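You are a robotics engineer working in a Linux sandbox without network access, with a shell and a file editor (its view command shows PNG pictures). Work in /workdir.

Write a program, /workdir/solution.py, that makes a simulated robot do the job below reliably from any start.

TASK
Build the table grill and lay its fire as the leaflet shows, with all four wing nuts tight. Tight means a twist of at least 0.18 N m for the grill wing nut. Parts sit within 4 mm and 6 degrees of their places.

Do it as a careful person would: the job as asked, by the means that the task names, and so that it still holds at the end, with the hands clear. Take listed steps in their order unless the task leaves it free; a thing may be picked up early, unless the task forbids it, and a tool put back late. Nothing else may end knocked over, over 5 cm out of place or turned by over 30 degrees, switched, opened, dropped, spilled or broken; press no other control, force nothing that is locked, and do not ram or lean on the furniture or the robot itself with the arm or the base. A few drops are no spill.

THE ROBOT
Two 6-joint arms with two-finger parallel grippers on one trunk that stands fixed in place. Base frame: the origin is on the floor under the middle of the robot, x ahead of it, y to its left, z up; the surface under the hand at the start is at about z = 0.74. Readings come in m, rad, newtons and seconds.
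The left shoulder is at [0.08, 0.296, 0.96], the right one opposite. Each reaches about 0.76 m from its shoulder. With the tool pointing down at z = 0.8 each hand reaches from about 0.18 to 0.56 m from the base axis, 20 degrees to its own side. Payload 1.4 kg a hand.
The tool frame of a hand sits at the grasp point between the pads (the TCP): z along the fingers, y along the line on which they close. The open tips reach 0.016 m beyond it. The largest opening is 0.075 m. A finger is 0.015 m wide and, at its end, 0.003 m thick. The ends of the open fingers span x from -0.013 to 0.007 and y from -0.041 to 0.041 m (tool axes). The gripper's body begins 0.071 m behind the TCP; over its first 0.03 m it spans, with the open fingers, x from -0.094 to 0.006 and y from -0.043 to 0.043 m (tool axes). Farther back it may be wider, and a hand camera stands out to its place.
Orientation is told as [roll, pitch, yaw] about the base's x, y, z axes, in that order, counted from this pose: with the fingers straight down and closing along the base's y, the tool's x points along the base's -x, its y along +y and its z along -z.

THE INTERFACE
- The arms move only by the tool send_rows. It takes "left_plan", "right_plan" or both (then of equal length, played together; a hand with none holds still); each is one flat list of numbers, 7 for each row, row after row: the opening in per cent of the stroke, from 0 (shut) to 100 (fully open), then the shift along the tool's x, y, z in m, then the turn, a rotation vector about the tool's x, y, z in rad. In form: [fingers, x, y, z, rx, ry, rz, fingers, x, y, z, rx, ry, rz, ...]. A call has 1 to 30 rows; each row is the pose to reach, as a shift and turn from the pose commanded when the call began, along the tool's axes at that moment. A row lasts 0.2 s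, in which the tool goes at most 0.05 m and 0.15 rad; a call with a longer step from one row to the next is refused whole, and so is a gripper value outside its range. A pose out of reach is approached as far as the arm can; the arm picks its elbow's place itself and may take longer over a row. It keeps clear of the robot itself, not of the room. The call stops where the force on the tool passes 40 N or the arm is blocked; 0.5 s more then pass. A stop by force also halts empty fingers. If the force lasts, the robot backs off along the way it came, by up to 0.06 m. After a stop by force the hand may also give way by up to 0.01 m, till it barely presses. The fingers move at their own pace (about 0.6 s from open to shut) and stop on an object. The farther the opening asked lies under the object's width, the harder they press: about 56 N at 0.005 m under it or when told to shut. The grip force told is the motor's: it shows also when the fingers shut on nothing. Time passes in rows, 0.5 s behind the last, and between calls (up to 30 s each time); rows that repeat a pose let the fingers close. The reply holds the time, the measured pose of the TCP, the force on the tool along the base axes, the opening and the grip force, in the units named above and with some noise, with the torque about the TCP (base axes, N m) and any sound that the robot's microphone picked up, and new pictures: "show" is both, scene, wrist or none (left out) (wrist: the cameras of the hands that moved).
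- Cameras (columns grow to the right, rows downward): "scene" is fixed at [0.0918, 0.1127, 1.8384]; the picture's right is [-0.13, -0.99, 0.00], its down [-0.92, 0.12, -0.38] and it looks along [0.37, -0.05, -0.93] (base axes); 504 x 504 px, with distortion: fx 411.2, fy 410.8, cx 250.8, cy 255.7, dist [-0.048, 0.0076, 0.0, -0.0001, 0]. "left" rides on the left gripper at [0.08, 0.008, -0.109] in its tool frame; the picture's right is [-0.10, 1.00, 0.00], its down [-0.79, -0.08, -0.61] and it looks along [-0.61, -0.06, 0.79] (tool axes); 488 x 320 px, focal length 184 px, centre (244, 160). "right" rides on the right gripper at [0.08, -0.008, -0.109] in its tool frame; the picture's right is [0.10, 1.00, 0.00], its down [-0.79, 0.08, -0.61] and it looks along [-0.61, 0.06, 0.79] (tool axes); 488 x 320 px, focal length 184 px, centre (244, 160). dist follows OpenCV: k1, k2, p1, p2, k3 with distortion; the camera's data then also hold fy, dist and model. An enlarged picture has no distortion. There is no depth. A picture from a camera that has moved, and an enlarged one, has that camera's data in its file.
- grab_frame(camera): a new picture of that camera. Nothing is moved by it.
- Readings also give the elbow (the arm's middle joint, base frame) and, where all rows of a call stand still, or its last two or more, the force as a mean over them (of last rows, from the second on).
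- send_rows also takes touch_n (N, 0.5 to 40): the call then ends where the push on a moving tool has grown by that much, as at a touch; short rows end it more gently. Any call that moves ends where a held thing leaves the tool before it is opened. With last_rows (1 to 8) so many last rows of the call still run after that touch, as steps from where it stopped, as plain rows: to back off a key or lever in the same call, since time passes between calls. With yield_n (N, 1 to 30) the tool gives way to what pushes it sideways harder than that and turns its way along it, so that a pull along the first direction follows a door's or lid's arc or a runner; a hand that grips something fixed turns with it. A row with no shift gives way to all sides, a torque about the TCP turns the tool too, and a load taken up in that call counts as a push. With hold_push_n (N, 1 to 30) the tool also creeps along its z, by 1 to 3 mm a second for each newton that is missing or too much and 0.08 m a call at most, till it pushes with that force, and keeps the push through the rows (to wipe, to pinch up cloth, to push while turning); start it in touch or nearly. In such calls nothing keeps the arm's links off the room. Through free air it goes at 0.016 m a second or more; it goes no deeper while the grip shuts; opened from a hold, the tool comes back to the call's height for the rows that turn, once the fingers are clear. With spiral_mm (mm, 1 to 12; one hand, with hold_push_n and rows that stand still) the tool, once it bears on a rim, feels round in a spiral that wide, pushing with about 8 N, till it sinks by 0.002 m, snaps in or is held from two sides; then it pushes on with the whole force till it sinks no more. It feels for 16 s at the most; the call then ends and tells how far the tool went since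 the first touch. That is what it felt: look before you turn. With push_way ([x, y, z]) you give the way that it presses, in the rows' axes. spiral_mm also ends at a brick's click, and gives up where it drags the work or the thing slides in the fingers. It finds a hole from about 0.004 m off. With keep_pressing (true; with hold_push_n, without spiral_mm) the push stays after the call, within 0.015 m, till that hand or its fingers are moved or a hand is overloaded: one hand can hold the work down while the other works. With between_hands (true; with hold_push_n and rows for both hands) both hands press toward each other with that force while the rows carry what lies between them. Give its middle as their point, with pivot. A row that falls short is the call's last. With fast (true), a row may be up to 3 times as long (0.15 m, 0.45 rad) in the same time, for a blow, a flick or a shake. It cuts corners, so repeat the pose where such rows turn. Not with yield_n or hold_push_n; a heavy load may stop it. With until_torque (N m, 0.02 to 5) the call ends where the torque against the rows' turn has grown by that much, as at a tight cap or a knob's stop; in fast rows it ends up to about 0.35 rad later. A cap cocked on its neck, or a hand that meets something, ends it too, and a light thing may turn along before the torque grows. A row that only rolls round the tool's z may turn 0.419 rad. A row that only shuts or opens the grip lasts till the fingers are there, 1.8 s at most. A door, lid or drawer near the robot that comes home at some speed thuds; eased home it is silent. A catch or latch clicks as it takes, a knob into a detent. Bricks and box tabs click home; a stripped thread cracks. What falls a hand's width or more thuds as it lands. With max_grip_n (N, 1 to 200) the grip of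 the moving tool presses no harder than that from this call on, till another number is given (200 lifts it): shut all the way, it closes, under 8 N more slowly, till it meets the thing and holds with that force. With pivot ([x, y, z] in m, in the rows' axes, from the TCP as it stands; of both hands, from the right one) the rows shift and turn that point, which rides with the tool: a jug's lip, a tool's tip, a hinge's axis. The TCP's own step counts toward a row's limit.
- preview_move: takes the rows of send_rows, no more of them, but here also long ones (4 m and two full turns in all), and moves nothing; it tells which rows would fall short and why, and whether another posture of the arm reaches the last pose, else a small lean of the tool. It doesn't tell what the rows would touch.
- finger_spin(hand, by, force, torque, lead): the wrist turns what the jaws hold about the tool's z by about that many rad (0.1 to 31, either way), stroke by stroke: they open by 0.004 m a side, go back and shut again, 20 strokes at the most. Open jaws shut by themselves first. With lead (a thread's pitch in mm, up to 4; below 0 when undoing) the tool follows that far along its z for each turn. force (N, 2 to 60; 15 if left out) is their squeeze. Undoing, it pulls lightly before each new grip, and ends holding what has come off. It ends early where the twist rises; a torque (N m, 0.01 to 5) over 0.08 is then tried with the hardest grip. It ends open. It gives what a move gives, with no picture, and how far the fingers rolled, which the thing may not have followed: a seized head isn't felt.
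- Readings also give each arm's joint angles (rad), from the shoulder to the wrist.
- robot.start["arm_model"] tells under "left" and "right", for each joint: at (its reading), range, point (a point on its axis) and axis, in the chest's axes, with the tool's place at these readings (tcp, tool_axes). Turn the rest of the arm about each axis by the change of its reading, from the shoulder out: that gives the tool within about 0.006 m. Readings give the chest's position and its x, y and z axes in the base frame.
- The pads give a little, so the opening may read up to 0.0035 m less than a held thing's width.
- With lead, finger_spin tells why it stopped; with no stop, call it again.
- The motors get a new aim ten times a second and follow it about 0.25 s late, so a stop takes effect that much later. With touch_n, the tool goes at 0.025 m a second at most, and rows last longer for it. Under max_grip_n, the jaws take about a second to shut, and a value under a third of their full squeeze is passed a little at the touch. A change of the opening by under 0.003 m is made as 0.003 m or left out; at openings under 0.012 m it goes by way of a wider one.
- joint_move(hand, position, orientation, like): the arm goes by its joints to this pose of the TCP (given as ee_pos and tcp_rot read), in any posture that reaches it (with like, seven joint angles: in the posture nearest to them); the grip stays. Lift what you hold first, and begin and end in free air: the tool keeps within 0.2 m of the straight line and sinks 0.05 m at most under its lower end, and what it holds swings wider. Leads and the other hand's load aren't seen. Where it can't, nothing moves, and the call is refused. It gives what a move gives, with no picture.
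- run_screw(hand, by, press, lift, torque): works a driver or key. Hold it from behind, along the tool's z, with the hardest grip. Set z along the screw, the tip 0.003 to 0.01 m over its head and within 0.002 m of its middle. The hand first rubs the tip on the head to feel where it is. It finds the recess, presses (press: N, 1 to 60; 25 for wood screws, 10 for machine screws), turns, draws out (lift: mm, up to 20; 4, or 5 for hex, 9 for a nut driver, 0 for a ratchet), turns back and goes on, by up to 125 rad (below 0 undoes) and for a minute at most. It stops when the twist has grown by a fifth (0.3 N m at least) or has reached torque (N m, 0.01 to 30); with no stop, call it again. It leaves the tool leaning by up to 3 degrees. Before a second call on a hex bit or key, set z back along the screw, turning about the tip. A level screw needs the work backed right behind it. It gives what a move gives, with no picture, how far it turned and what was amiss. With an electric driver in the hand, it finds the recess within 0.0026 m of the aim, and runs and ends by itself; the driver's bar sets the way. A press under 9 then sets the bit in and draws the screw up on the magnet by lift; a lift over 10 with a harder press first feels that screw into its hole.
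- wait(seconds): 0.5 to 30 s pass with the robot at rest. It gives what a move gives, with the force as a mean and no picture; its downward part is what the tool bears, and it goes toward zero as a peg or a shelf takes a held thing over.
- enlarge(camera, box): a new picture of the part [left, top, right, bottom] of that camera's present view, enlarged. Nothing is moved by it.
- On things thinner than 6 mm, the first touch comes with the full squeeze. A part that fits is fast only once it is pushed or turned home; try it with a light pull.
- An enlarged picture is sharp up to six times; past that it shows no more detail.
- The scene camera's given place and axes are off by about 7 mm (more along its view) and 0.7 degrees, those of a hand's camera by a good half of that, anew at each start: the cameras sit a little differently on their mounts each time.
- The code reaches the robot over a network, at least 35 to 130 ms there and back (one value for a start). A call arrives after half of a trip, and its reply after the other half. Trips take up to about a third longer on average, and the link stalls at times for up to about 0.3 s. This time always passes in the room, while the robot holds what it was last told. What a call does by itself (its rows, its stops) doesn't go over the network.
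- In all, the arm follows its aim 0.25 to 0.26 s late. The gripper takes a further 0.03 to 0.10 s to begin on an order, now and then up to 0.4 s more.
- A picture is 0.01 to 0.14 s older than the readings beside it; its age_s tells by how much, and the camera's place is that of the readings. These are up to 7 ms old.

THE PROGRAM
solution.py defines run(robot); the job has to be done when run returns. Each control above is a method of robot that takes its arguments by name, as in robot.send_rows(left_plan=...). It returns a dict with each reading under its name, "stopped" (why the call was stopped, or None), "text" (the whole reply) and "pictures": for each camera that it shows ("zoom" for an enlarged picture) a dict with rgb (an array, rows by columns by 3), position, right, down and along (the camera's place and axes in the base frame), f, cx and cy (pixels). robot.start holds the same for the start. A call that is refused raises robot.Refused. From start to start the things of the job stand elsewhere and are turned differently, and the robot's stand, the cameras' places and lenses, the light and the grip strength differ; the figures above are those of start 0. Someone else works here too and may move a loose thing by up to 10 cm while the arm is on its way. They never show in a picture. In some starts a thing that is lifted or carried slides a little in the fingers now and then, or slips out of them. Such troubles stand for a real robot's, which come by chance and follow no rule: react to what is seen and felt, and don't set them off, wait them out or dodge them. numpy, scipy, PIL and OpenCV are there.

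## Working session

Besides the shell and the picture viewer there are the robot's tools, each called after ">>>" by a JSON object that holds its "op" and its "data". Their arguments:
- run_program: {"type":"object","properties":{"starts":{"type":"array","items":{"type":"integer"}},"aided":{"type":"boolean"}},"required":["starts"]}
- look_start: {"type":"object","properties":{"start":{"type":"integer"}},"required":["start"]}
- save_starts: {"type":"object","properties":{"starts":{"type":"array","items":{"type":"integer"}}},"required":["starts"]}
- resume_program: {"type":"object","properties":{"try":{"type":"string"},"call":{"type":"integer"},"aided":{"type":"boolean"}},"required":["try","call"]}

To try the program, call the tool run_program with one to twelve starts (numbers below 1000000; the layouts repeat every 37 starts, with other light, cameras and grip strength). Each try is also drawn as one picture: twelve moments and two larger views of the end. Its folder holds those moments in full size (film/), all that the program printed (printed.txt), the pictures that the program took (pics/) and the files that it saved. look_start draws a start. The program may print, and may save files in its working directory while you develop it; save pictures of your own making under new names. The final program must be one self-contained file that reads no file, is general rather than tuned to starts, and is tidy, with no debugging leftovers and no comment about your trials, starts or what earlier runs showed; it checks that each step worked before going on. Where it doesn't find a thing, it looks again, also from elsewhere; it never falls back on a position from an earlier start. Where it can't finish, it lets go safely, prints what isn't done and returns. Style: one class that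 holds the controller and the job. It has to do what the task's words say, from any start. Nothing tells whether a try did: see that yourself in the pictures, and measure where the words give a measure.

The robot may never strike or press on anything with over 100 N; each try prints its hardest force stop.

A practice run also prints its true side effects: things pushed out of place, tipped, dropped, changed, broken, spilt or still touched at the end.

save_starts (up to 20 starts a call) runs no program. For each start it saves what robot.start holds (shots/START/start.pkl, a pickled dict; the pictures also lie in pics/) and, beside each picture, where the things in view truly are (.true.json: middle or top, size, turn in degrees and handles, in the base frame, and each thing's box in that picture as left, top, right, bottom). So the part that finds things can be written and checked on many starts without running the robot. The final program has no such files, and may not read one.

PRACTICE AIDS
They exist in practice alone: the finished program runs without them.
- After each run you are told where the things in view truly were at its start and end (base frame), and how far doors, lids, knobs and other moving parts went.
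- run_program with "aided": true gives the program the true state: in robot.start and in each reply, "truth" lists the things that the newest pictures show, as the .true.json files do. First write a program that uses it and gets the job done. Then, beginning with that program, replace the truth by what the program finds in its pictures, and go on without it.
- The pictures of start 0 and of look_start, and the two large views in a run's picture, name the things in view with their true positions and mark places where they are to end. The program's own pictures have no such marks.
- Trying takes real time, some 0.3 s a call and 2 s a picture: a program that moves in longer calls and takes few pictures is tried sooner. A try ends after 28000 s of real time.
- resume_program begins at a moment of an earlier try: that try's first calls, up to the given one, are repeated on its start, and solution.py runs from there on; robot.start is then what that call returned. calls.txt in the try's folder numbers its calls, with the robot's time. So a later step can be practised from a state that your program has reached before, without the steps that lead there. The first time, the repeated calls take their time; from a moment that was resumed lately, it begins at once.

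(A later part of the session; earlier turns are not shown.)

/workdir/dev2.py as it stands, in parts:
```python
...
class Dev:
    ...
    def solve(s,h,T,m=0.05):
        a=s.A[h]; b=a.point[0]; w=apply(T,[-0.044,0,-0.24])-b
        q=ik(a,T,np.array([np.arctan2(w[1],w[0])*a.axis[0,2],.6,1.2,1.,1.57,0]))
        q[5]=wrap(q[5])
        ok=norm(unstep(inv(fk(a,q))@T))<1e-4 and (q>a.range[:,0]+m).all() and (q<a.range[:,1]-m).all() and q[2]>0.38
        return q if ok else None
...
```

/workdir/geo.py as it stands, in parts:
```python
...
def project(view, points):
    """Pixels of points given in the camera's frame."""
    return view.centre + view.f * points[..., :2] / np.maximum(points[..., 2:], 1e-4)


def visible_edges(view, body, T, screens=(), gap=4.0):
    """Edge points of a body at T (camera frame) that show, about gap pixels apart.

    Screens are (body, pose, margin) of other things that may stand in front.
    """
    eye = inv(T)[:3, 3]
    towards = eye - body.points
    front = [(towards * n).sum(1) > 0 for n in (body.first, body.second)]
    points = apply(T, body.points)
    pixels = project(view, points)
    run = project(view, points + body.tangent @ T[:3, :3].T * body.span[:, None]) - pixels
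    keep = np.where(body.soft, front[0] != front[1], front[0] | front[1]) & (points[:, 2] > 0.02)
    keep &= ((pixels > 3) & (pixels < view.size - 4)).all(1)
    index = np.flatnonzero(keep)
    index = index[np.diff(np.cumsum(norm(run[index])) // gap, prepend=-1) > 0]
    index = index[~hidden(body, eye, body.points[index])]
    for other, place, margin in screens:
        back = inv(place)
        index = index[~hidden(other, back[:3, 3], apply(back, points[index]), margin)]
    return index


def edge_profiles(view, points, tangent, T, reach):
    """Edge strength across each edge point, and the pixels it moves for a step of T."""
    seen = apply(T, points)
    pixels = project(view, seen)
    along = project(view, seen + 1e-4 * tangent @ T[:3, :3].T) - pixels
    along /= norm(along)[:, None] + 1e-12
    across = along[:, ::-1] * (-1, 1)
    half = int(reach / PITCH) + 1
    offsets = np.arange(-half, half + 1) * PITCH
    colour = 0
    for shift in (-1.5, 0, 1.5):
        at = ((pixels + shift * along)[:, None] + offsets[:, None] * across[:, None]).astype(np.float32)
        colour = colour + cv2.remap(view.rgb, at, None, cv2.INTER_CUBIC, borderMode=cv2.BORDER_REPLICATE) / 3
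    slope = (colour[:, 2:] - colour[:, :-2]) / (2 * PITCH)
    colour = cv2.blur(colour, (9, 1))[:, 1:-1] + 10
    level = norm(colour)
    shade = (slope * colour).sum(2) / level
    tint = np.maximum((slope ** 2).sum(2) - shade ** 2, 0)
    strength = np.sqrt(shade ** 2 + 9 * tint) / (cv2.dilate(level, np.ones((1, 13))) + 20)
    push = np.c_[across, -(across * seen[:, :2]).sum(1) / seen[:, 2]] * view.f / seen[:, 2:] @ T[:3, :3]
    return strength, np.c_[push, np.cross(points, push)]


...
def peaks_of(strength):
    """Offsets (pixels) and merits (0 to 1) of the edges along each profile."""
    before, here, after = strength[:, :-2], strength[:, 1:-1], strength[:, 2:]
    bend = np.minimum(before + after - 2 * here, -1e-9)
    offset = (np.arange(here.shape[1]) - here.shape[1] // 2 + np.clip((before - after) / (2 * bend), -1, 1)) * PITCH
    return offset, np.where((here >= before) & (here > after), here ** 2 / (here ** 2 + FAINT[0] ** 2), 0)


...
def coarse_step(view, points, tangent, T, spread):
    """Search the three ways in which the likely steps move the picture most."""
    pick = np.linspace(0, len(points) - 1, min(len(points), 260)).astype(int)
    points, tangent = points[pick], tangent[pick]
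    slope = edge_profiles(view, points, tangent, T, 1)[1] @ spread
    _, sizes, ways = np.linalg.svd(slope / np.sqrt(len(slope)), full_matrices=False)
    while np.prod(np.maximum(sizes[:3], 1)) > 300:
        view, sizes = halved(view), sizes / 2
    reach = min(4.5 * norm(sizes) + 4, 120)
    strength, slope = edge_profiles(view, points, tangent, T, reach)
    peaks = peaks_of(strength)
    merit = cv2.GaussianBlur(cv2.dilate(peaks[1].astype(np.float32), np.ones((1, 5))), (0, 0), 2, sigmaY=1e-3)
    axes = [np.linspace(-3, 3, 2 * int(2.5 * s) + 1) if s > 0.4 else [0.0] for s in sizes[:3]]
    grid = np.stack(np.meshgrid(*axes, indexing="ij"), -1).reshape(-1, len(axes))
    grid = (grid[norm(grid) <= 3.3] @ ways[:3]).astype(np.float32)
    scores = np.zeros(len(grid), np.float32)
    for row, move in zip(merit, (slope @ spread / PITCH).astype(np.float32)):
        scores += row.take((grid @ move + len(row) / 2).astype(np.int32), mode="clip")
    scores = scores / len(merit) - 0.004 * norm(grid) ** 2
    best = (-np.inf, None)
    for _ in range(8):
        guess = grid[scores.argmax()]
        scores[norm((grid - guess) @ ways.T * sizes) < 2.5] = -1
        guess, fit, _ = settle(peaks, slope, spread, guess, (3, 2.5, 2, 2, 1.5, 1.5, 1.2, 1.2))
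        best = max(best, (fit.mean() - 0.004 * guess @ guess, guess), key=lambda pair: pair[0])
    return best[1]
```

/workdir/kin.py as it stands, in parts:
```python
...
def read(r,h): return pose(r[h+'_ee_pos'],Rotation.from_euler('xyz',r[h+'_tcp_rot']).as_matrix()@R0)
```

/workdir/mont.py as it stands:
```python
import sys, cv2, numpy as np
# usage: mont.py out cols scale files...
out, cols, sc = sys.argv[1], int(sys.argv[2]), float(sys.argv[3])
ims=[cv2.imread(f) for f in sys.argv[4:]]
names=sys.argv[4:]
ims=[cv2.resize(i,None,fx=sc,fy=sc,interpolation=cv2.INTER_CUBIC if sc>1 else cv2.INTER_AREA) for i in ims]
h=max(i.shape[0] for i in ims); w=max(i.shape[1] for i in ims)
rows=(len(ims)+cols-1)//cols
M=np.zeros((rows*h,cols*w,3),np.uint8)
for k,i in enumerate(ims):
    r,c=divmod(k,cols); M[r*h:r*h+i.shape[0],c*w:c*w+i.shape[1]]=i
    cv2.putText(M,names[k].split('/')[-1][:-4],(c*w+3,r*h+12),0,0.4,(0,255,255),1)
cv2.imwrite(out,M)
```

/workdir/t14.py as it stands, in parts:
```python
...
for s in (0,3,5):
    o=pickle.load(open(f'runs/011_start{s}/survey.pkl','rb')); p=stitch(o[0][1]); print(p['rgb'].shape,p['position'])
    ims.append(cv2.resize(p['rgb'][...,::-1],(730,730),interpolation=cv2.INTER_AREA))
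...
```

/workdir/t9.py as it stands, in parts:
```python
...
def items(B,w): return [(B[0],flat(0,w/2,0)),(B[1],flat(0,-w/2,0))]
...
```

```bash
cd /workdir; cat > src/1_geometry.py <<'E'
"""Builds the table grill and lays its fire.

Every part has a small solid model. The cameras find the parts by fitting the models' edges, and one Kalman
filter holds the parts' poses together with the errors of the arms and the cameras. Each part is then taken
with a grip that is free of collisions at both ends, steered over its seat by sight, set in and checked.
"""
from types import SimpleNamespace as Bag

import cv2
import numpy as np
from scipy.linalg import block_diag
from scipy.spatial import ConvexHull
from scipy.spatial.transform import Rotation

MM = 0.001
PI = np.pi
TABLE = 0.74
UP = np.array([0.0, 0.0, 1.0])


# ---------------------------------------------------------------- poses

def pose(position=(0, 0, 0), turn=(0, 0, 0)):
    """A 4x4 pose from a position and a rotation vector or matrix."""
    T = np.eye(4)
    turn = np.asarray(turn, float)
    T[:3, :3] = turn if turn.ndim == 2 else cv2.Rodrigues(turn)[0]
    T[:3, 3] = position
    return T


def flat(x, y, z, yaw=0.0):
    return pose((x, y, z), (0, 0, yaw))


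def inv(T):
    return pose(-T[:3, :3].T @ T[:3, 3], T[:3, :3].T)


def apply(T, points):
    return np.asarray(points, float) @ T[:3, :3].T + T[:3, 3]


def rotvec(T):
    return Rotation.from_matrix(T[:3, :3]).as_rotvec()


def step(v):
    """The pose of a shift and turn given as six numbers."""
    return pose(v[:3], v[3:])


def unstep(T):
    return np.r_[T[:3, 3], rotvec(T)]


def carry(T):
    """The 6x6 matrix that turns a small step of a frame at T into the same step of the outer frame."""
    R = T[:3, :3]
    return np.block([[R, np.cross(T[:3, 3], R.T).T], [np.zeros((3, 3)), R]])


def raised(T, height):
    return flat(0, 0, height) @ T


def yaw_of(T):
    return float(np.arctan2(T[1, 0], T[0, 0]))


def wrap(angle, period=2 * PI):
    return (angle + period / 2) % period - period / 2


def norm(v):
    return np.linalg.norm(v, axis=-1)


def spread_of(shift, turn):
    """Six standard deviations from shifts in mm and turns in mrad, each one number or three."""
    return np.r_[np.broadcast_to(shift, 3), np.broadcast_to(turn, 3)] * MM


# ---------------------------------------------------------------- solids

def prism(outline, low, high, axis=2):
    """Corners (mm) of a convex outline drawn out along an axis."""
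    outline = np.asarray(outline, float)
    return np.vstack([np.insert(outline, axis, end, axis=1) for end in (low, high)])


def block(x, y, z):
    """Corners of a box; a single number stands for the span from minus to plus that."""
    x, y, z = [(-s, s) if np.isscalar(s) else s for s in (x, y, z)]
    return prism([(a, b) for a in x for b in y], *z)


def ring(radius, centre=(0, 0), sides=16):
    angles = np.arange(sides) * 2 * PI / sides
    return np.c_[np.cos(angles), np.sin(angles)] * radius + centre


def mirrored(solids, *axes):
    for axis in axes:
        solids = solids + [s * np.where(np.arange(3) == axis, -1, 1) for s in solids]
    return solids


def walls(half_x, half_y, thick, z, centre=(0, 0)):
    """Four walls round a rectangle with these inner half sizes."""
    sides = mirrored([block((half_x, half_x + thick), half_y + thick, z)], 0)
    sides += mirrored([block(half_x, (half_y, half_y + thick), z)], 1)
    return [s + (*centre, 0) for s in sides]


def depth_in(planes, points):
    """How deep each point lies in a union of convex solids (negative outside)."""
    return -(np.tensordot(points, planes[..., :3], (1, 2)) + planes[..., 3]).max(2).min(1)


def shape(solids, holes=(), spacing=1.5):
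    """Half-spaces, points along the real edges and inner points of a union of convex solids.

    A hole is (x, y, z, radius): a circle drawn on a face that looks up.
    """
    faces, edges = [], []
    for corners in solids:
        hull = ConvexHull(corners * MM)
        faces.append(np.unique(hull.equations.round(7), axis=0))
        for i, neighbours in enumerate(hull.neighbors):
            for k, j in enumerate(neighbours):
                first, second = hull.equations[i, :3], hull.equations[j, :3]
                if i < j and first @ second < 0.9999:
                    edges.append((*hull.points[np.delete(hull.simplices[i], k)], first, second))
    most = max(len(f) for f in faces)
    planes = np.array([f[np.arange(most) % len(f)] for f in faces])
    solid_edges = len(edges)
    for x, y, z, radius in holes:
        rim = np.insert(ring(radius, (x, y)), 2, z, axis=1) * MM
        for a, b in zip(rim, np.roll(rim, 1, 0)):
            inward = np.array([x, y, z]) * MM - (a + b) / 2
            edges.append((a, b, UP, inward / norm(inward)))
    start, end, first, second = np.array(edges).transpose(1, 0, 2)
    length = norm(end - start)
    count = np.maximum(1, (length / (spacing * MM)).round()).astype(int)
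    edge = np.repeat(np.arange(len(edges)), count)
    along = np.concatenate([(np.arange(n) + 0.5) / n for n in count])
    points = start[edge] + along[:, None] * (end - start)[edge]
    tangent, first, second = ((end - start) / length[:, None])[edge], first[edge], second[edge]
    # Where solids adjoin, an edge that has matter on half or all of its round is a seam.
    side = np.cross(tangent, first)
    filled = sum(depth_in(planes, points + 0.0002 * (np.cos(a) * first + np.sin(a) * side)) > 0
                 for a in (np.arange(8) + 0.5) * PI / 4)
    soft = (first * second).sum(1) > 0.8
    alone = depth_in(planes, points + 0.0002 * (first + second)) < 0
    keep = (edge >= solid_edges) | (alone & (soft | (filled != 4)))
    corners = np.vstack(solids) * MM
    low, high = corners.min(0), corners.max(0)
    inner = np.random.default_rng(0).uniform(low, high, (3000, 3))
    cloud = points[np.unique((points / 0.004).round(), axis=0, return_index=True)[1]]
    return Bag(planes=planes, points=points[keep], tangent=tangent[keep], first=first[keep], second=second[keep],
               soft=soft[keep], span=(length / count)[edge][keep], low=low, high=high, cloud=cloud,
               box=block(*zip(low, high)), inner=inner[depth_in(planes, inner) > 0][:40])


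def clearance(body, points, far=0.03):
    """How far the nearest of the points (in the body's frame) lies outside the body, at most far."""
    near = points[((points > body.low - far) & (points < body.high + far)).all(1)]
    return min(far, -depth_in(body.planes, near).max()) if len(near) else far


def hidden(body, eye, points, margin=-0.00015):
    """Which points the body, grown by the margin, hides from the eye (all in its frame)."""
    rays = (points - eye).astype(np.float32)
    result = np.zeros(len(points), bool)
    with np.errstate(divide="ignore", invalid="ignore"):
        ends = np.sort([(body.low - 0.004 - eye) / rays, (body.high + 0.004 - eye) / rays], axis=0)
        near = np.flatnonzero(ends[0].max(1) < np.minimum(ends[1].min(1), 1))
        if not len(near):
            return result
        rate = np.tensordot(body.planes[..., :3].astype(np.float32), rays[near], (2, 1))
        meet = (margin - body.planes[..., 3] - body.planes[..., :3] @ eye)[..., None].astype(np.float32) / rate
    enter = np.where(rate < 0, meet, 0).max(1)
    leave = np.where(rate >= 0, meet, 1).min(1)
    result[near] = (enter < np.minimum(leave, 1)).any(0)
    return result
E
cat > src/2_parts.py <<'E'
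# ---------------------------------------------------------------- the parts (mm, origin at the middle of the foot)

CORNERS = [(100, 55), (100, -55), (-100, 55), (-100, -55)]
PLATE = ([block(120, 75, (0, 3.9))] + walls(76.8, 41.8, 2.4, (3.9, 8.1))
         + mirrored(walls(8.6, 8.6, 2.7, (3.9, 21.9), CORNERS[0]), 0, 1))
PAN_RIMS = [[(70 + r, 0), *ring(r, (70, 35), 12)[:4], (0, 35 + r)] for r in (5, 3.5)]
PAN = [block(73.5, 38.5, (0, 2))] + mirrored(
    [prism([rim[k + i] for rim in PAN_RIMS for i in (0, 1)], 0, 16) for k in range(5)], 0, 1)
LEG = [block(8, 8, (0, 62)), np.r_[prism(ring(3), 62, 89), prism(ring(2), 89, 90)]]
BOWL = (walls(82, 47, 3, (0, 45)) + mirrored([block(82, (39, 47), (0, 3))], 1)
        + mirrored([block((85, 115), 68, (42, 45)), block((31.5, 34.5), (50, 54), (20, 45)),
                    block((55.5, 58.5), (50, 54), (20, 45)), block((31.5, 58.5), (54, 57), (20, 45))], 0))
HANDLE = [block(11, 70, (0, 14))]
NUT = [prism(ring(8), 0, 10)] + mirrored([prism([(5, 1), (8, 1), (17, 8), (17, 18), (9, 18), (5, 10)], -2, 2, 1)], 0)
GRATE = (mirrored([block((76, 80), 45.5, (0, 5))], 0) + mirrored([block(76, (41.5, 45.5), (0, 5))], 1)
         + [block(76, (y - 3.4, y + 3.4), (0, 5)) for y in range(-33, 34, 11)]
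         + mirrored([block((x - 1.25, x + 1.25), (12, 28.4), (5, 15)) for x in (17.2, 34.8, 69.5)], 0, 1))
LOG = [prism(ring(16, (0, 13.86), 6), -25, 25, 1)]
LIGHTER = [np.r_[prism(ring(9, sides=24), 2.4, 27.6), prism(ring(8, sides=24), 0, 30)]]
RACK = ([prism(ring(1.5, (k * 9.8, 6.3), 12), -49.5, 49.5, 1) for k in range(-8, 9)]
        + mirrored([block(80, (42.4, 45.6), (0, 4.6))], 1)
        + mirrored([prism(ring(2.5, (68.4, 34.3), 12), -19, 19, 1)], 0)
        + mirrored([prism(ring(2.5, (68.4, 22), 12), 6.3, 31.3)], 0, 1))
SHIELD = ([prism([(s * x, z) for s in (1, -1) for x, z in ((70, 24), (70, 62), (56, 78))], -1.5, 1.5, 1)]
          + mirrored([block((35, 55), 1.5, (0, 24))], 0))
LEG_STAND = [block(88, 17.5, (0, 24))]
SHIELD_STAND = [block(65, 17.5, (0, 24))]
LEAFLET = [prism([(0, 2), (150, 258), (153, 256), (3, 0)], -209, 209, 1)]

# Colours as log(R/G), log(G/B), log(G), less those of the table top: the mean, then the scatter.
STEEL = (-0.17, -0.22, 0.7), (0.1, 0.14, 0.8)
IRON = (-0.15, -0.25, -0.8), (0.12, 0.16, 0.7)
PAPER = (-0.14, -0.14, 0.6), (0.1, 0.14, 0.8)
RED = (0.6, -0.18, -0.5), (0.25, 0.2, 1.0)
BEECH = (0.09, 0.16, 0.1), (0.09, 0.14, 0.7)
WOOL = (0.0, 0.22, 0.2), (0.08, 0.14, 0.7)
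BRASS = (0.15, 0.7, -0.3), (0.2, 0.35, 1.2)


def kind(solids, colour, period=PI, holes=(), spacing=1.5, **more):
    """A kind of thing; it looks the same when turned by the period about its z."""
    return Bag(body=shape(solids, holes, spacing), solids=solids, colour=np.array(colour), period=period, **more)


# Seats are places on the foot plate. Lead is how far over its seat a part first meets what guides it.
# A grip is the point between the pads, the angle of the line they close on, the width there and a cost.
KINDS = {
    "plate": kind(PLATE, STEEL),
    "leaflet": kind(LEAFLET, PAPER, 2 * PI, spacing=4),
    "leg stand": kind(LEG_STAND, IRON, load=("leg", [(x, 0, 4) for x in (-66, -22, 22, 66)])),
    "shield stand": kind(SHIELD_STAND, IRON, load=("shield", [(0, 0, 4)])),
    "pan": kind(PAN, STEEL, seats=[(0, 0, 4)], lead=4.2,
                grips=[(x, y, 12, PI / 2, 1.5, abs(x) / 60) for x in (0, 30, -30, 55, -55) for y in (39.25, -39.25)]
                + [(x, 0, 12, 0, 1.5, 1) for x in (74.25, -74.25)]),
    "leg": kind(LEG, IRON, PI / 2, seats=[(*corner, 4) for corner in CORNERS], lead=18,
                grips=[(0, 0, z, angle, 16, abs(z - 44) / 40) for angle in (0, PI / 2) for z in (44, 53)]),
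    "bowl": kind(BOWL, RED, 2 * PI, [(*corner, 45, 4) for corner in CORNERS], seats=[(0, 0, 24)], lead=28,
                 grips=[(x, y, 28, PI / 2, 3, abs(x) / 30) for x in (0, 18, -18, 40, -40, 65, -65)
                        for y in (48.5, -48.5)]),
    "handle": kind(HANDLE, BEECH, PI, [(0, y, 14, 3.8) for y in (55, -55)], seats=[(100, 0, 69), (-100, 0, 69)],
                   lead=25, grips=[(0, y, 9, 0, 22, abs(y) / 40) for y in (0, 22, -22)]),
    "nut": kind(NUT, BRASS, PI, [(0, 0, 10, 3.3)], 1.0, seats=[(*corner, 83) for corner in CORNERS], lead=11,
                grips=[(0, 0, 8, PI / 2, 16, 0)]),
    "grate": kind(GRATE, IRON, seats=[(0, 0, 27)], lead=42, grips=[(0, y, 12.5, 0, 36.9, 0) for y in (20, -20)]),
    "log": kind(LOG, IRON, seats=[(x, 0, 32) for x in (0, 52, -52)], lead=10, grips=[(0, 0, 15, PI / 2, 50, 0)]),
    "lighter": kind(LIGHTER, WOOL, PI / 12, spacing=1.0, seats=[(26, 0, 32), (-26, 0, 32)], lead=20,
                    grips=[(0, 0, 24, angle, 18, 0) for angle in np.arange(12) * PI / 12]),
    "rack": kind(RACK, STEEL, seats=[(0, 0, 64.2)], lead=5,
                 grips=[(0, y, 7, 0, 22.6, abs(y) / 30) for y in (0, 20, -20)]),
    "shield": kind(SHIELD, IRON, seats=[(0, 52, 45)], lead=24,
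                   grips=[(x, 0, 62, PI / 2, 3, abs(x) / 40) for x in (0, 25, -25, 48, -48)]),
}
ORDER = ["pan", "leg", "bowl", "handle", "nut", "grate", "log", "lighter", "rack", "shield"]


def looks_of(name):
    """The body by which a kind is recognised, and points that have its colour: a stand is known by its load."""
    this = KINDS[name]
    if not hasattr(this, "load"):
        return this.body, this.body.inner
    load = [solid + place for place in this.load[1] for solid in KINDS[this.load[0]].solids]
    inner = shape(load).inner
    return shape(this.solids + load), inner[inner[:, 2] > this.body.high[2]]
E
cat > src/3_vision.py <<'E'
# ---------------------------------------------------------------- fitting a model to a picture

PITCH = 0.5  # pixels between the samples across an edge


def view_of(tiles):
    """One view from enlarged pictures of a camera that stood still, with its lens and its told pose."""
    f = max(tile["f"] for tile in tiles)
    boxes = np.array([(np.array([(0, 0), t["rgb"].shape[1::-1]]) - (t["cx"], t["cy"])) * f / t["f"] for t in tiles])
    corner = boxes[:, 0].min(0)
    size = (boxes[:, 1].max(0) - corner).round().astype(int)
    rgb = np.zeros((size[1], size[0], 3), np.uint8)
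    for tile, box in zip(tiles, boxes):
        scale = f / tile["f"]
        move = np.c_[np.eye(2) * scale, box[0] - corner + (scale - 1) / 2]
        cv2.warpAffine(tile["rgb"], move, size.tolist(), rgb, cv2.INTER_LINEAR, cv2.BORDER_TRANSPARENT)
    return Bag(rgb=cv2.GaussianBlur(rgb.astype(np.float32), (0, 0), 0.7), f=f, size=size, centre=-corner - 0.5,
               told=told_pose(tiles[0]), faint=0.035)


def told_pose(picture):
    axes = Rotation.from_matrix(np.c_[picture["right"], picture["down"], picture["along"]])
    return pose(picture["position"], axes.as_matrix())


def halved(view):
    rgb = cv2.pyrDown(view.rgb)
    return Bag(rgb=rgb, f=view.f / 2, size=np.array(rgb.shape[1::-1]), centre=view.centre / 2, faint=view.faint)


def project(view, points):
    """Pixels of points given in the camera's frame."""
    return view.centre + view.f * points[..., :2] / np.maximum(points[..., 2:], 1e-4)


def unscreened(points, screens):
    """Which points (camera frame) none of the screens, each (body, pose, margin), hides."""
    free = np.ones(len(points), bool)
    for body, place, margin in screens:
        back = inv(place)
        free[free] = ~hidden(body, back[:3, 3], apply(back, points[free]), margin)
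    return free


def visible_edges(view, body, T, screens=(), gap=4.0):
    """Edge points of a body at T (camera frame) that show, about gap pixels apart."""
    towards = inv(T)[:3, 3] - body.points
    front = [(towards * n).sum(1) > 0 for n in (body.first, body.second)]
    points = apply(T, body.points)
    pixels = project(view, points)
    run = project(view, points + body.tangent @ T[:3, :3].T * body.span[:, None]) - pixels
    keep = np.where(body.soft, front[0] != front[1], front[0] | front[1]) & (points[:, 2] > 0.02)
    index = np.flatnonzero(keep & ((pixels > 3) & (pixels < view.size - 4)).all(1))
    index = index[np.diff(np.cumsum(norm(run[index])) // gap, prepend=-1) > 0]
    return index[unscreened(points[index], [(body, T, -0.00015), *screens])]


def edge_profiles(view, points, tangent, T, reach):
    """Edge strength across each edge point, and the pixels it moves for a step of T."""
    seen = apply(T, points)
    pixels = project(view, seen)
    along = project(view, seen + 1e-4 * tangent @ T[:3, :3].T) - pixels
    along /= norm(along)[:, None] + 1e-12
    across = along[:, ::-1] * (-1, 1)
    half = int(reach / PITCH) + 1
    offsets = np.arange(-half, half + 1) * PITCH
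    colour = 0
    for shift in (-1.5, 0, 1.5):
        at = ((pixels + shift * along)[:, None] + offsets[:, None] * across[:, None]).astype(np.float32)
        colour = colour + cv2.remap(view.rgb, at, None, cv2.INTER_CUBIC, borderMode=cv2.BORDER_REPLICATE) / 3
    slope = (colour[:, 2:] - colour[:, :-2]) / (2 * PITCH)
    colour = cv2.blur(colour, (9, 1))[:, 1:-1] + 10
    level = norm(colour)
    shade = (slope * colour).sum(2) / level
    tint = np.maximum((slope ** 2).sum(2) - shade ** 2, 0)
    strength = np.sqrt(shade ** 2 + 9 * tint) / (cv2.dilate(level, np.ones((1, 13))) + 20)
    push = np.c_[across, -(across * seen[:, :2]).sum(1) / seen[:, 2]] * view.f / seen[:, 2:] @ T[:3, :3]
    return strength / view.faint, np.c_[push, np.cross(points, push)]


def peaks_of(strength):
    """Offsets (pixels) and merits (0 to 1) of the edges along each profile."""
    before, here, after = strength[:, :-2], strength[:, 1:-1], strength[:, 2:]
    bend = np.minimum(before + after - 2 * here, -1e-9)
    offset = np.arange(here.shape[1]) - here.shape[1] // 2 + np.clip((before - after) / (2 * bend), -1, 1)
    return offset * PITCH, np.where((here >= before) & (here > after), here ** 2 / (here ** 2 + 1), 0)


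def refine(peaks, slope, guess, widths):
    """Refine a step, in units of which 1 is likely, so that the edge points lie on edges."""
    offset, merit = peaks
    rows = np.arange(len(slope))
    for width in widths:
        fit = merit * np.exp(-0.5 * ((offset - (slope @ guess)[:, None]) / width) ** 2)
        best = fit.argmax(1)
        weight = fit[rows, best] * 0.15
        information = slope.T @ (slope * weight[:, None]) + np.eye(len(guess))
        guess = np.linalg.solve(information, slope.T @ (weight * offset[rows, best]))
    return guess, fit[rows, best], information


def coarse_step(view, points, tangent, T, spread):
    """Search the three ways in which the likely steps move the picture most."""
    pick = np.linspace(0, len(points) - 1, min(len(points), 260)).astype(int)
    points, tangent = points[pick], tangent[pick]
    slope = edge_profiles(view, points, tangent, T, 1)[1] @ spread
    _, sizes, ways = np.linalg.svd(slope / np.sqrt(len(slope)), full_matrices=False)
    for _ in range(4):
        if np.prod(np.maximum(sizes[:3], 1)) > 300:
            view, sizes = halved(view), sizes / 2
    strength, slope = edge_profiles(view, points, tangent, T, min(4.5 * norm(sizes) + 4, 120))
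    peaks, slope = peaks_of(strength), slope @ spread
    merit = cv2.GaussianBlur(cv2.dilate(peaks[1].astype(np.float32), np.ones((1, 5))), (0, 0), 2, sigmaY=1e-3)
    axes = [np.linspace(-3, 3, 2 * int(2.5 * s) + 1) if s > 0.4 else [0.0] for s in np.minimum(sizes[:3], 20)]
    grid = np.stack(np.meshgrid(*axes, indexing="ij"), -1).reshape(-1, 3)
    grid = (grid[norm(grid) <= 3.3] @ ways[:3]).astype(np.float32)
    scores = np.zeros(len(grid), np.float32)
    for row, move in zip(merit, (slope / PITCH).astype(np.float32)):
        scores += row.take((grid @ move + len(row) / 2).astype(np.int32), mode="clip")
    scores = scores / len(merit) - 0.004 * norm(grid) ** 2
    found = []
    for _ in range(min(8, len(grid))):
        guess = grid[scores.argmax()]
        scores[norm((grid - guess) @ ways.T * sizes) < 2.5] = -1
        guess, fit, _ = refine(peaks, slope, guess, (3, 2.5, 2, 2, 1.5, 1.5, 1.2, 1.2))
        found.append((fit.mean() - 0.004 * guess @ guess, guess))
    return max(found, key=lambda pair: pair[0])[1]


def align(view, items, start, spread, screens=(), gap=4.0):
    """Move a frame (given in the camera's) till the edges of the items in it match the picture.

    Items are (body, pose in the frame); spread (6 x 6) maps unit normal numbers to likely steps of the frame.
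    """
    T, moved = start, np.zeros(6)
    for widths in (None, (2.5, 2, 1.5, 1.5, 1.2, 1.2), (1.2, 1, 0.8, 0.8, 0.8)):
        points, tangent = [], []
        for i, (body, place) in enumerate(items):
            others = [(b, T @ p, -0.00015) for j, (b, p) in enumerate(items) if j != i]
            index = visible_edges(view, body, T @ place, [*others, *screens], gap)
            points.append(apply(place, body.points[index]))
            tangent.append(body.tangent[index] @ place[:3, :3].T)
        points, tangent = np.vstack(points), np.vstack(tangent)
        if len(points) < 12:
            return Bag(T=start, score=0.0, points=points[:0], fits=points[:0, 0], moved=moved * 0)
        if widths is None:
            moved = coarse_step(view, points, tangent, T, spread)
        else:
            strength, slope = edge_profiles(view, points, tangent, T, 7)
            (offset, merit), slope = peaks_of(strength), slope @ spread
            moved, fits, information = refine((offset + (slope @ moved)[:, None], merit), slope, moved, widths)
        T = start @ step(spread @ moved)
    return Bag(T=T, score=float(fits.mean()), points=points, fits=fits, moved=moved, information=information)


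# ---------------------------------------------------------------- finding things on the table

WORK_AREA = np.array([(0.13, -0.62), (0.80, 0.74)])


def tint_of(rgb):
    level = np.log(np.maximum(rgb, 0) + 4)
    return np.stack([level[..., 0] - level[..., 1], level[..., 1] - level[..., 2], level[..., 1]], -1)


def layer(view, eye, picture, z, area, cell):
    """The picture as it falls on a level plane, with rows along x and columns along y."""
    lens = np.array([[view.f, 0, view.centre[0]], [0, view.f, view.centre[1]], [0, 0, 1]])
    plane = np.array([[0, cell, area[0, 0]], [cell, 0, area[0, 1]], [0, 0, z], [0, 0, 1]])
    size = ((area[1] - area[0]) / cell).astype(int)[::-1]
    return cv2.warpPerspective(picture, lens @ inv(eye)[:3] @ plane, size.tolist(),
                               flags=cv2.INTER_LINEAR | cv2.WARP_INVERSE_MAP, borderValue=(np.nan,) * 3)


def table_tint(view, eye):
    tints = tint_of(layer(view, eye, view.rgb, TABLE, np.array([(0.25, -0.5), (0.65, 0.6)]), 0.004))
    tints = tints[np.isfinite(tints[..., 0])]
    return np.median(tints, 0) if len(tints) else np.zeros(3)


def likeness(tints, colour):
    """How well tints, less that of the table, agree with a colour (0 to 1)."""
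    return np.nan_to_num(np.exp(-0.5 * (((tints - colour[0]) / colour[1]) ** 2).sum(-1))).astype(np.float32)


def edge_field(tints):
    """Edges as complex numbers: the angle is twice that of the edge, the size up to 1."""
    tints = tints * np.float32((2, 2, 1))
    slope = cv2.Sobel(tints, -1, 0, 1, scale=0.125) + 1j * cv2.Sobel(tints, -1, 1, 0, scale=0.125)
    slope = np.nan_to_num(slope)
    square, power = -(slope ** 2).sum(2), (abs(slope) ** 2).sum(2)
    real, imaginary, power = [cv2.GaussianBlur(m, (0, 0), 0.6) for m in (square.real, square.imag, power)]
    return ((real + 1j * imaginary) / (power + 0.06 ** 2)).astype(np.complex64)


def likely_spots(view, eye, name, rest, area, count):
    """Poses at which a kind of thing, lying in its rest pose on the table, agrees best with the view."""
    body, inner = looks_of(name)
    radius = norm(apply(rest, body.box)[:, :2]).max()
    cell = max(0.002, radius / 45)
    above = Bag(f=1000.0, centre=np.zeros(2) + 500, size=np.zeros(2) + 1000)
    index = visible_edges(above, body, pose((0, 0, 1), (PI, 0, 0)) @ rest, gap=2)
    index = index[abs(body.tangent[index] @ rest[2, :3]) < 0.3]
    index = np.random.default_rng(0).permutation(index)[:70]
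    edges, tangent = apply(rest, body.points[index]), body.tangent[index] @ rest[:3, :3].T
    inner = apply(rest, inner[:24])
    bounds = area + np.array([[-1], [1]]) * (radius + 2 * cell)
    pixels = cell * view.f / norm(eye[:3, 3] - (*area.mean(0), TABLE))
    tints = tint_of(cv2.GaussianBlur(view.rgb, (0, 0), 0.35 * pixels)) - table_tint(view, eye)
    levels = [(points[:, 2] / (2 * cell)).round().astype(int) for points in (edges, inner)]
    fields = {k: edge_field(layer(view, eye, tints, TABLE + 2 * cell * k, bounds, cell)) for k in set(levels[0])}
    alike = likeness(tints, KINDS[name].colour)
    colours = {k: np.nan_to_num(layer(view, eye, alike, TABLE + 2 * cell * k, bounds, cell)) for k in set(levels[1])}
    rows, columns = ((area[1] - area[0]) / cell).astype(int)

    def window(picture, point):
        i, j = ((point[:2] + area[0] - bounds[0]) / cell).round().astype(int)
        return picture[i:i + rows, j:j + columns]

    period = KINDS[name].period if rest[2, 2] > 0.99 else 2 * PI
    yaws = np.linspace(-period / 2, period / 2, int(period * radius / (1.8 * cell)) + 1, endpoint=False)
    best, best_yaw = np.full((rows, columns), -1, np.float32), np.zeros((rows, columns), np.float32)
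    for yaw in yaws[abs(yaws) < 0.6] if name == "leaflet" else yaws:
        turn = flat(0, 0, 0, yaw)
        phases = np.exp(-2j * (np.arctan2(tangent[:, 1], tangent[:, 0]) + yaw)).astype(np.complex64)
        edge = sum(window(fields[k], p) * phase for k, p, phase in zip(levels[0], apply(turn, edges), phases)).real
        colour = sum(window(colours[k], p) for k, p in zip(levels[1], apply(turn, inner)))
        score = edge / len(edges) * (0.25 + colour / len(inner))
        best_yaw[score > best] = yaw
        best = np.maximum(best, score)
    spots, near = [], int(max(0.008, radius / 6) / cell)
    for _ in range(count):
        i, j = np.unravel_index(best.argmax(), best.shape)
        spots.append((float(best[i, j]), flat(*(area[0] + cell * np.array((i, j))), TABLE, best_yaw[i, j]) @ rest))
        best[max(i - near, 0):i + near + 1, max(j - near, 0):j + near + 1] = -1
    return spots
E
cat > mk.py <<'E'
import sys,glob
# mk.py [dev tail] -> solution.py ; always writes lib.py (no tail) for offline use
src='\n\n'.join(open(f).read() for f in sorted(glob.glob('/workdir/src/[0-9]_*.py')))
open('/workdir/lib.py','w').write(src)
if len(sys.argv)>1:
    tail=''.join('\n\n'+open('/workdir/src/'+f+'.py').read() for f in sys.argv[1:] if f!='final')
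    open('/workdir/solution.py','w').write(src+tail)
E
cat > t16.py <<'E'
from lib import *
import pickle,json,time,sys
np.set_printoptions(precision=3,suppress=True,linewidth=170)
N={'plate':1,'leaflet':1,'bowl':1,'leg stand':1,'shield stand':1,'pan':1,'grate':1,'rack':1,'handle':2,'log':3,'lighter':2,'nut':4}
for s in map(int,sys.argv[1:]):
    v=view_of(pickle.load(open(f'runs/011_start{s}/survey.pkl','rb'))[0][1]); t0=time.time(); im=np.nan_to_num(layer(v,v.told,v.rgb,.745,WORK_AREA,.0016)).astype(np.uint8).copy(); S=f'{s} '
    for n,c in N.items():
        sp=likely_spots(v,v.told,n,np.eye(4),WORK_AREA,c+2); b=looks_of(n)[0]; S+=f'\n  {n}:' if n in('pan','handle') else f' {n}:'
        for k,(sc,W) in enumerate(sp):
            f=align(v,[(b,np.eye(4))],inv(v.told)@W,np.diag(spread_of((3,3,1.5),(5,5,40))))
            S+=(' |' if k==c else '')+' %d/%d'%(sc*100,f.score*100)
            if k<c:
                for p in apply(v.told@f.T,f.points):
                    p=v.told[:3,3]+(p-v.told[:3,3])*(.745-v.told[2,3])/(p[2]-v.told[2,3]); cv2.circle(im,tuple(((p[:2]-WORK_AREA[0])/.0016).round().astype(int)[::-1].tolist()),0,(0,255,0))
    print(S,'%.1fs'%(time.time()-t0)); cv2.imwrite(f'v/d{s}.png',im[::-1,::-1,::-1])
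E
python3 mk.py; export OMP_NUM_THREADS=1 OPENBLAS_NUM_THREADS=1; (timeout 280 python3 t16.py 0 1 3 4 > v/o1.txt 2>&1 &) ; timeout 280 python3 t16.py 5 6 8 9 11; sleep 2; cat v/o1.txt
```

```text
5  plate: 54/74 | 37/38 36/38 leaflet: 93/41 | 89/33 88/38 bowl: 17/63 | 14/34 12/37 leg stand: 28/65 | 27/46 26/40 shield stand: 44/58 | 43/40 41/29
  pan: 91/52 | 71/51 70/64 grate: 42/62 | 37/76 36/34 rack: 48/54 | 43/46 42/59
  handle: 71/60 61/62 | 59/57 58/41 log: 65/82 62/82 60/49 | 59/46 57/39 lighter: 31/25 28/86 | 27/91 25/32 nut: 24/64 24/43 24/45 23/35 | 22/70 22/43 11.2s
6  plate: 67/83 | 49/42 44/40 leaflet: 102/60 | 83/50 81/46 bowl: 43/77 | 29/51 21/48 leg stand: 45/41 | 41/43 38/33 shield stand: 77/56 | 75/53 74/57
  pan: 95/73 | 69/58 61/42 grate: 83/67 | 66/47 63/34 rack: 61/78 | 57/67 47/59
  handle: 99/75 93/86 | 77/73 70/84 log: 91/66 89/66 89/64 | 87/62 85/55 lighter: 86/83 86/81 | 33/47 33/22 nut: 47/75 46/68 45/80 45/77 | 22/71 21/24 11.2s
8  plate: 75/82 | 50/43 43/43 leaflet: 88/79 | 79/60 77/52 bowl: 43/86 | 24/54 22/45 leg stand: 38/62 | 37/51 35/52 shield stand: 68/64 | 67/57 65/71
  pan: 91/76 | 83/55 72/64 grate: 74/77 | 55/42 55/57 rack: 66/80 | 51/71 49/72
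  handle: 95/87 86/92 | 69/70 68/72 log: 82/84 78/77 77/47 | 76/75 76/83 lighter: 96/78 76/73 | 42/40 33/34 nut: 51/80 47/84 46/79 45/84 | 22/27 19/32 11.3s
9  plate: 63/85 | 43/47 43/42 leaflet: 103/77 | 85/59 82/59 bowl: 46/85 | 30/52 26/40 leg stand: 45/42 | 38/49 36/42 shield stand: 77/64 | 76/61 70/57
  pan: 101/72 | 66/57 66/46 grate: 77/73 | 68/58 56/62 rack: 60/83 | 51/73 49/73
  handle: 95/73 95/83 | 76/66 73/65 log: 93/63 92/56 91/56 | 89/62 89/62 lighter: 90/79 79/78 | 40/44 33/39 nut: 44/77 40/74 40/83 38/74 | 22/43 19/39 11.1s
11  plate: 58/85 | 42/45 40/46 leaflet: 105/64 | 90/41 88/44 bowl: 52/77 | 34/46 22/45 leg stand: 44/49 | 44/44 43/53 shield stand: 79/54 | 78/40 75/64
  pan: 95/61 | 65/42 60/41 grate: 82/71 | 64/53 59/42 rack: 66/88 | 56/76 53/77
  handle: 101/75 99/70 | 76/71 75/57 log: 92/64 91/61 90/66 | 90/67 87/63 lighter: 92/74 81/84 | 36/32 33/37 nut: 48/80 47/66 44/75 44/79 | 20/43 19/29 11.1s
0  plate: 61/76 | 41/36 41/43 leaflet: 93/83 | 77/59 75/60 bowl: 45/66 | 26/49 25/45 leg stand: 47/45 | 42/43 39/42 shield stand: 77/61 | 77/57 76/66
  pan: 97/67 | 74/55 62/42 grate: 75/65 | 67/41 61/39 rack: 68/79 | 52/69 50/64
  handle: 94/66 91/66 | 73/53 72/52 log: 97/55 96/61 95/55 | 92/54 92/53 lighter: 79/78 69/83 | 35/30 31/29 nut: 45/80 42/78 36/59 35/60 | 21/36 20/32 11.3s
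1  plate: 54/79 | 44/42 43/40 leaflet: 97/78 | 86/57 81/53 bowl: 59/84 | 33/47 26/47 leg stand: 38/43 | 37/44 35/39 shield stand: 81/62 | 75/62 70/52
  pan: 103/72 | 67/37 65/59 grate: 82/70 | 53/55 53/38 rack: 64/78 | 53/70 51/68
  handle: 98/78 96/80 | 76/66 73/72 log: 88/62 86/70 86/63 | 84/67 83/64 lighter: 90/72 86/83 | 40/36 35/20 nut: 49/79 46/78 44/78 39/79 | 20/31 20/34 11.2s
3  plate: 61/63 | 49/36 43/40 leaflet: 104/64 | 89/54 88/45 bowl: 36/56 | 23/39 19/39 leg stand: 40/38 | 39/42 38/45 shield stand: 84/55 | 79/49 77/49
  pan: 93/64 | 70/56 64/58 grate: 90/70 | 55/60 53/48 rack: 62/59 | 50/53 47/52
  handle: 98/70 94/88 | 74/85 73/54 log: 91/64 91/64 90/62 | 90/38 90/62 lighter: 90/82 87/77 | 38/32 35/36 nut: 46/72 43/68 38/84 37/64 | 23/37 22/42 11.2s
4  plate: 78/63 | 46/34 46/36 leaflet: 101/90 | 86/65 84/62 bowl: 41/68 | 32/48 23/40 leg stand: 38/39 | 37/38 35/50 shield stand: 72/64 | 69/62 65/52
  pan: 95/56 | 95/63 72/38 grate: 67/69 | 55/37 54/36 rack: 64/63 | 58/55 58/50
  handle: 97/69 96/75 | 78/72 75/53 log: 81/55 80/52 80/50 | 79/55 77/48 lighter: 82/76 80/77 | 32/37 32/43 nut: 45/84 44/74 26/81 20/27 | 20/23 20/27 11.0s
```

```bash
cd /workdir; python3 mont.py v/a.png 2 1 v/d0.png v/d1.png v/d3.png v/d4.png v/d5.png v/d8.png
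```

```text
(no output)
```

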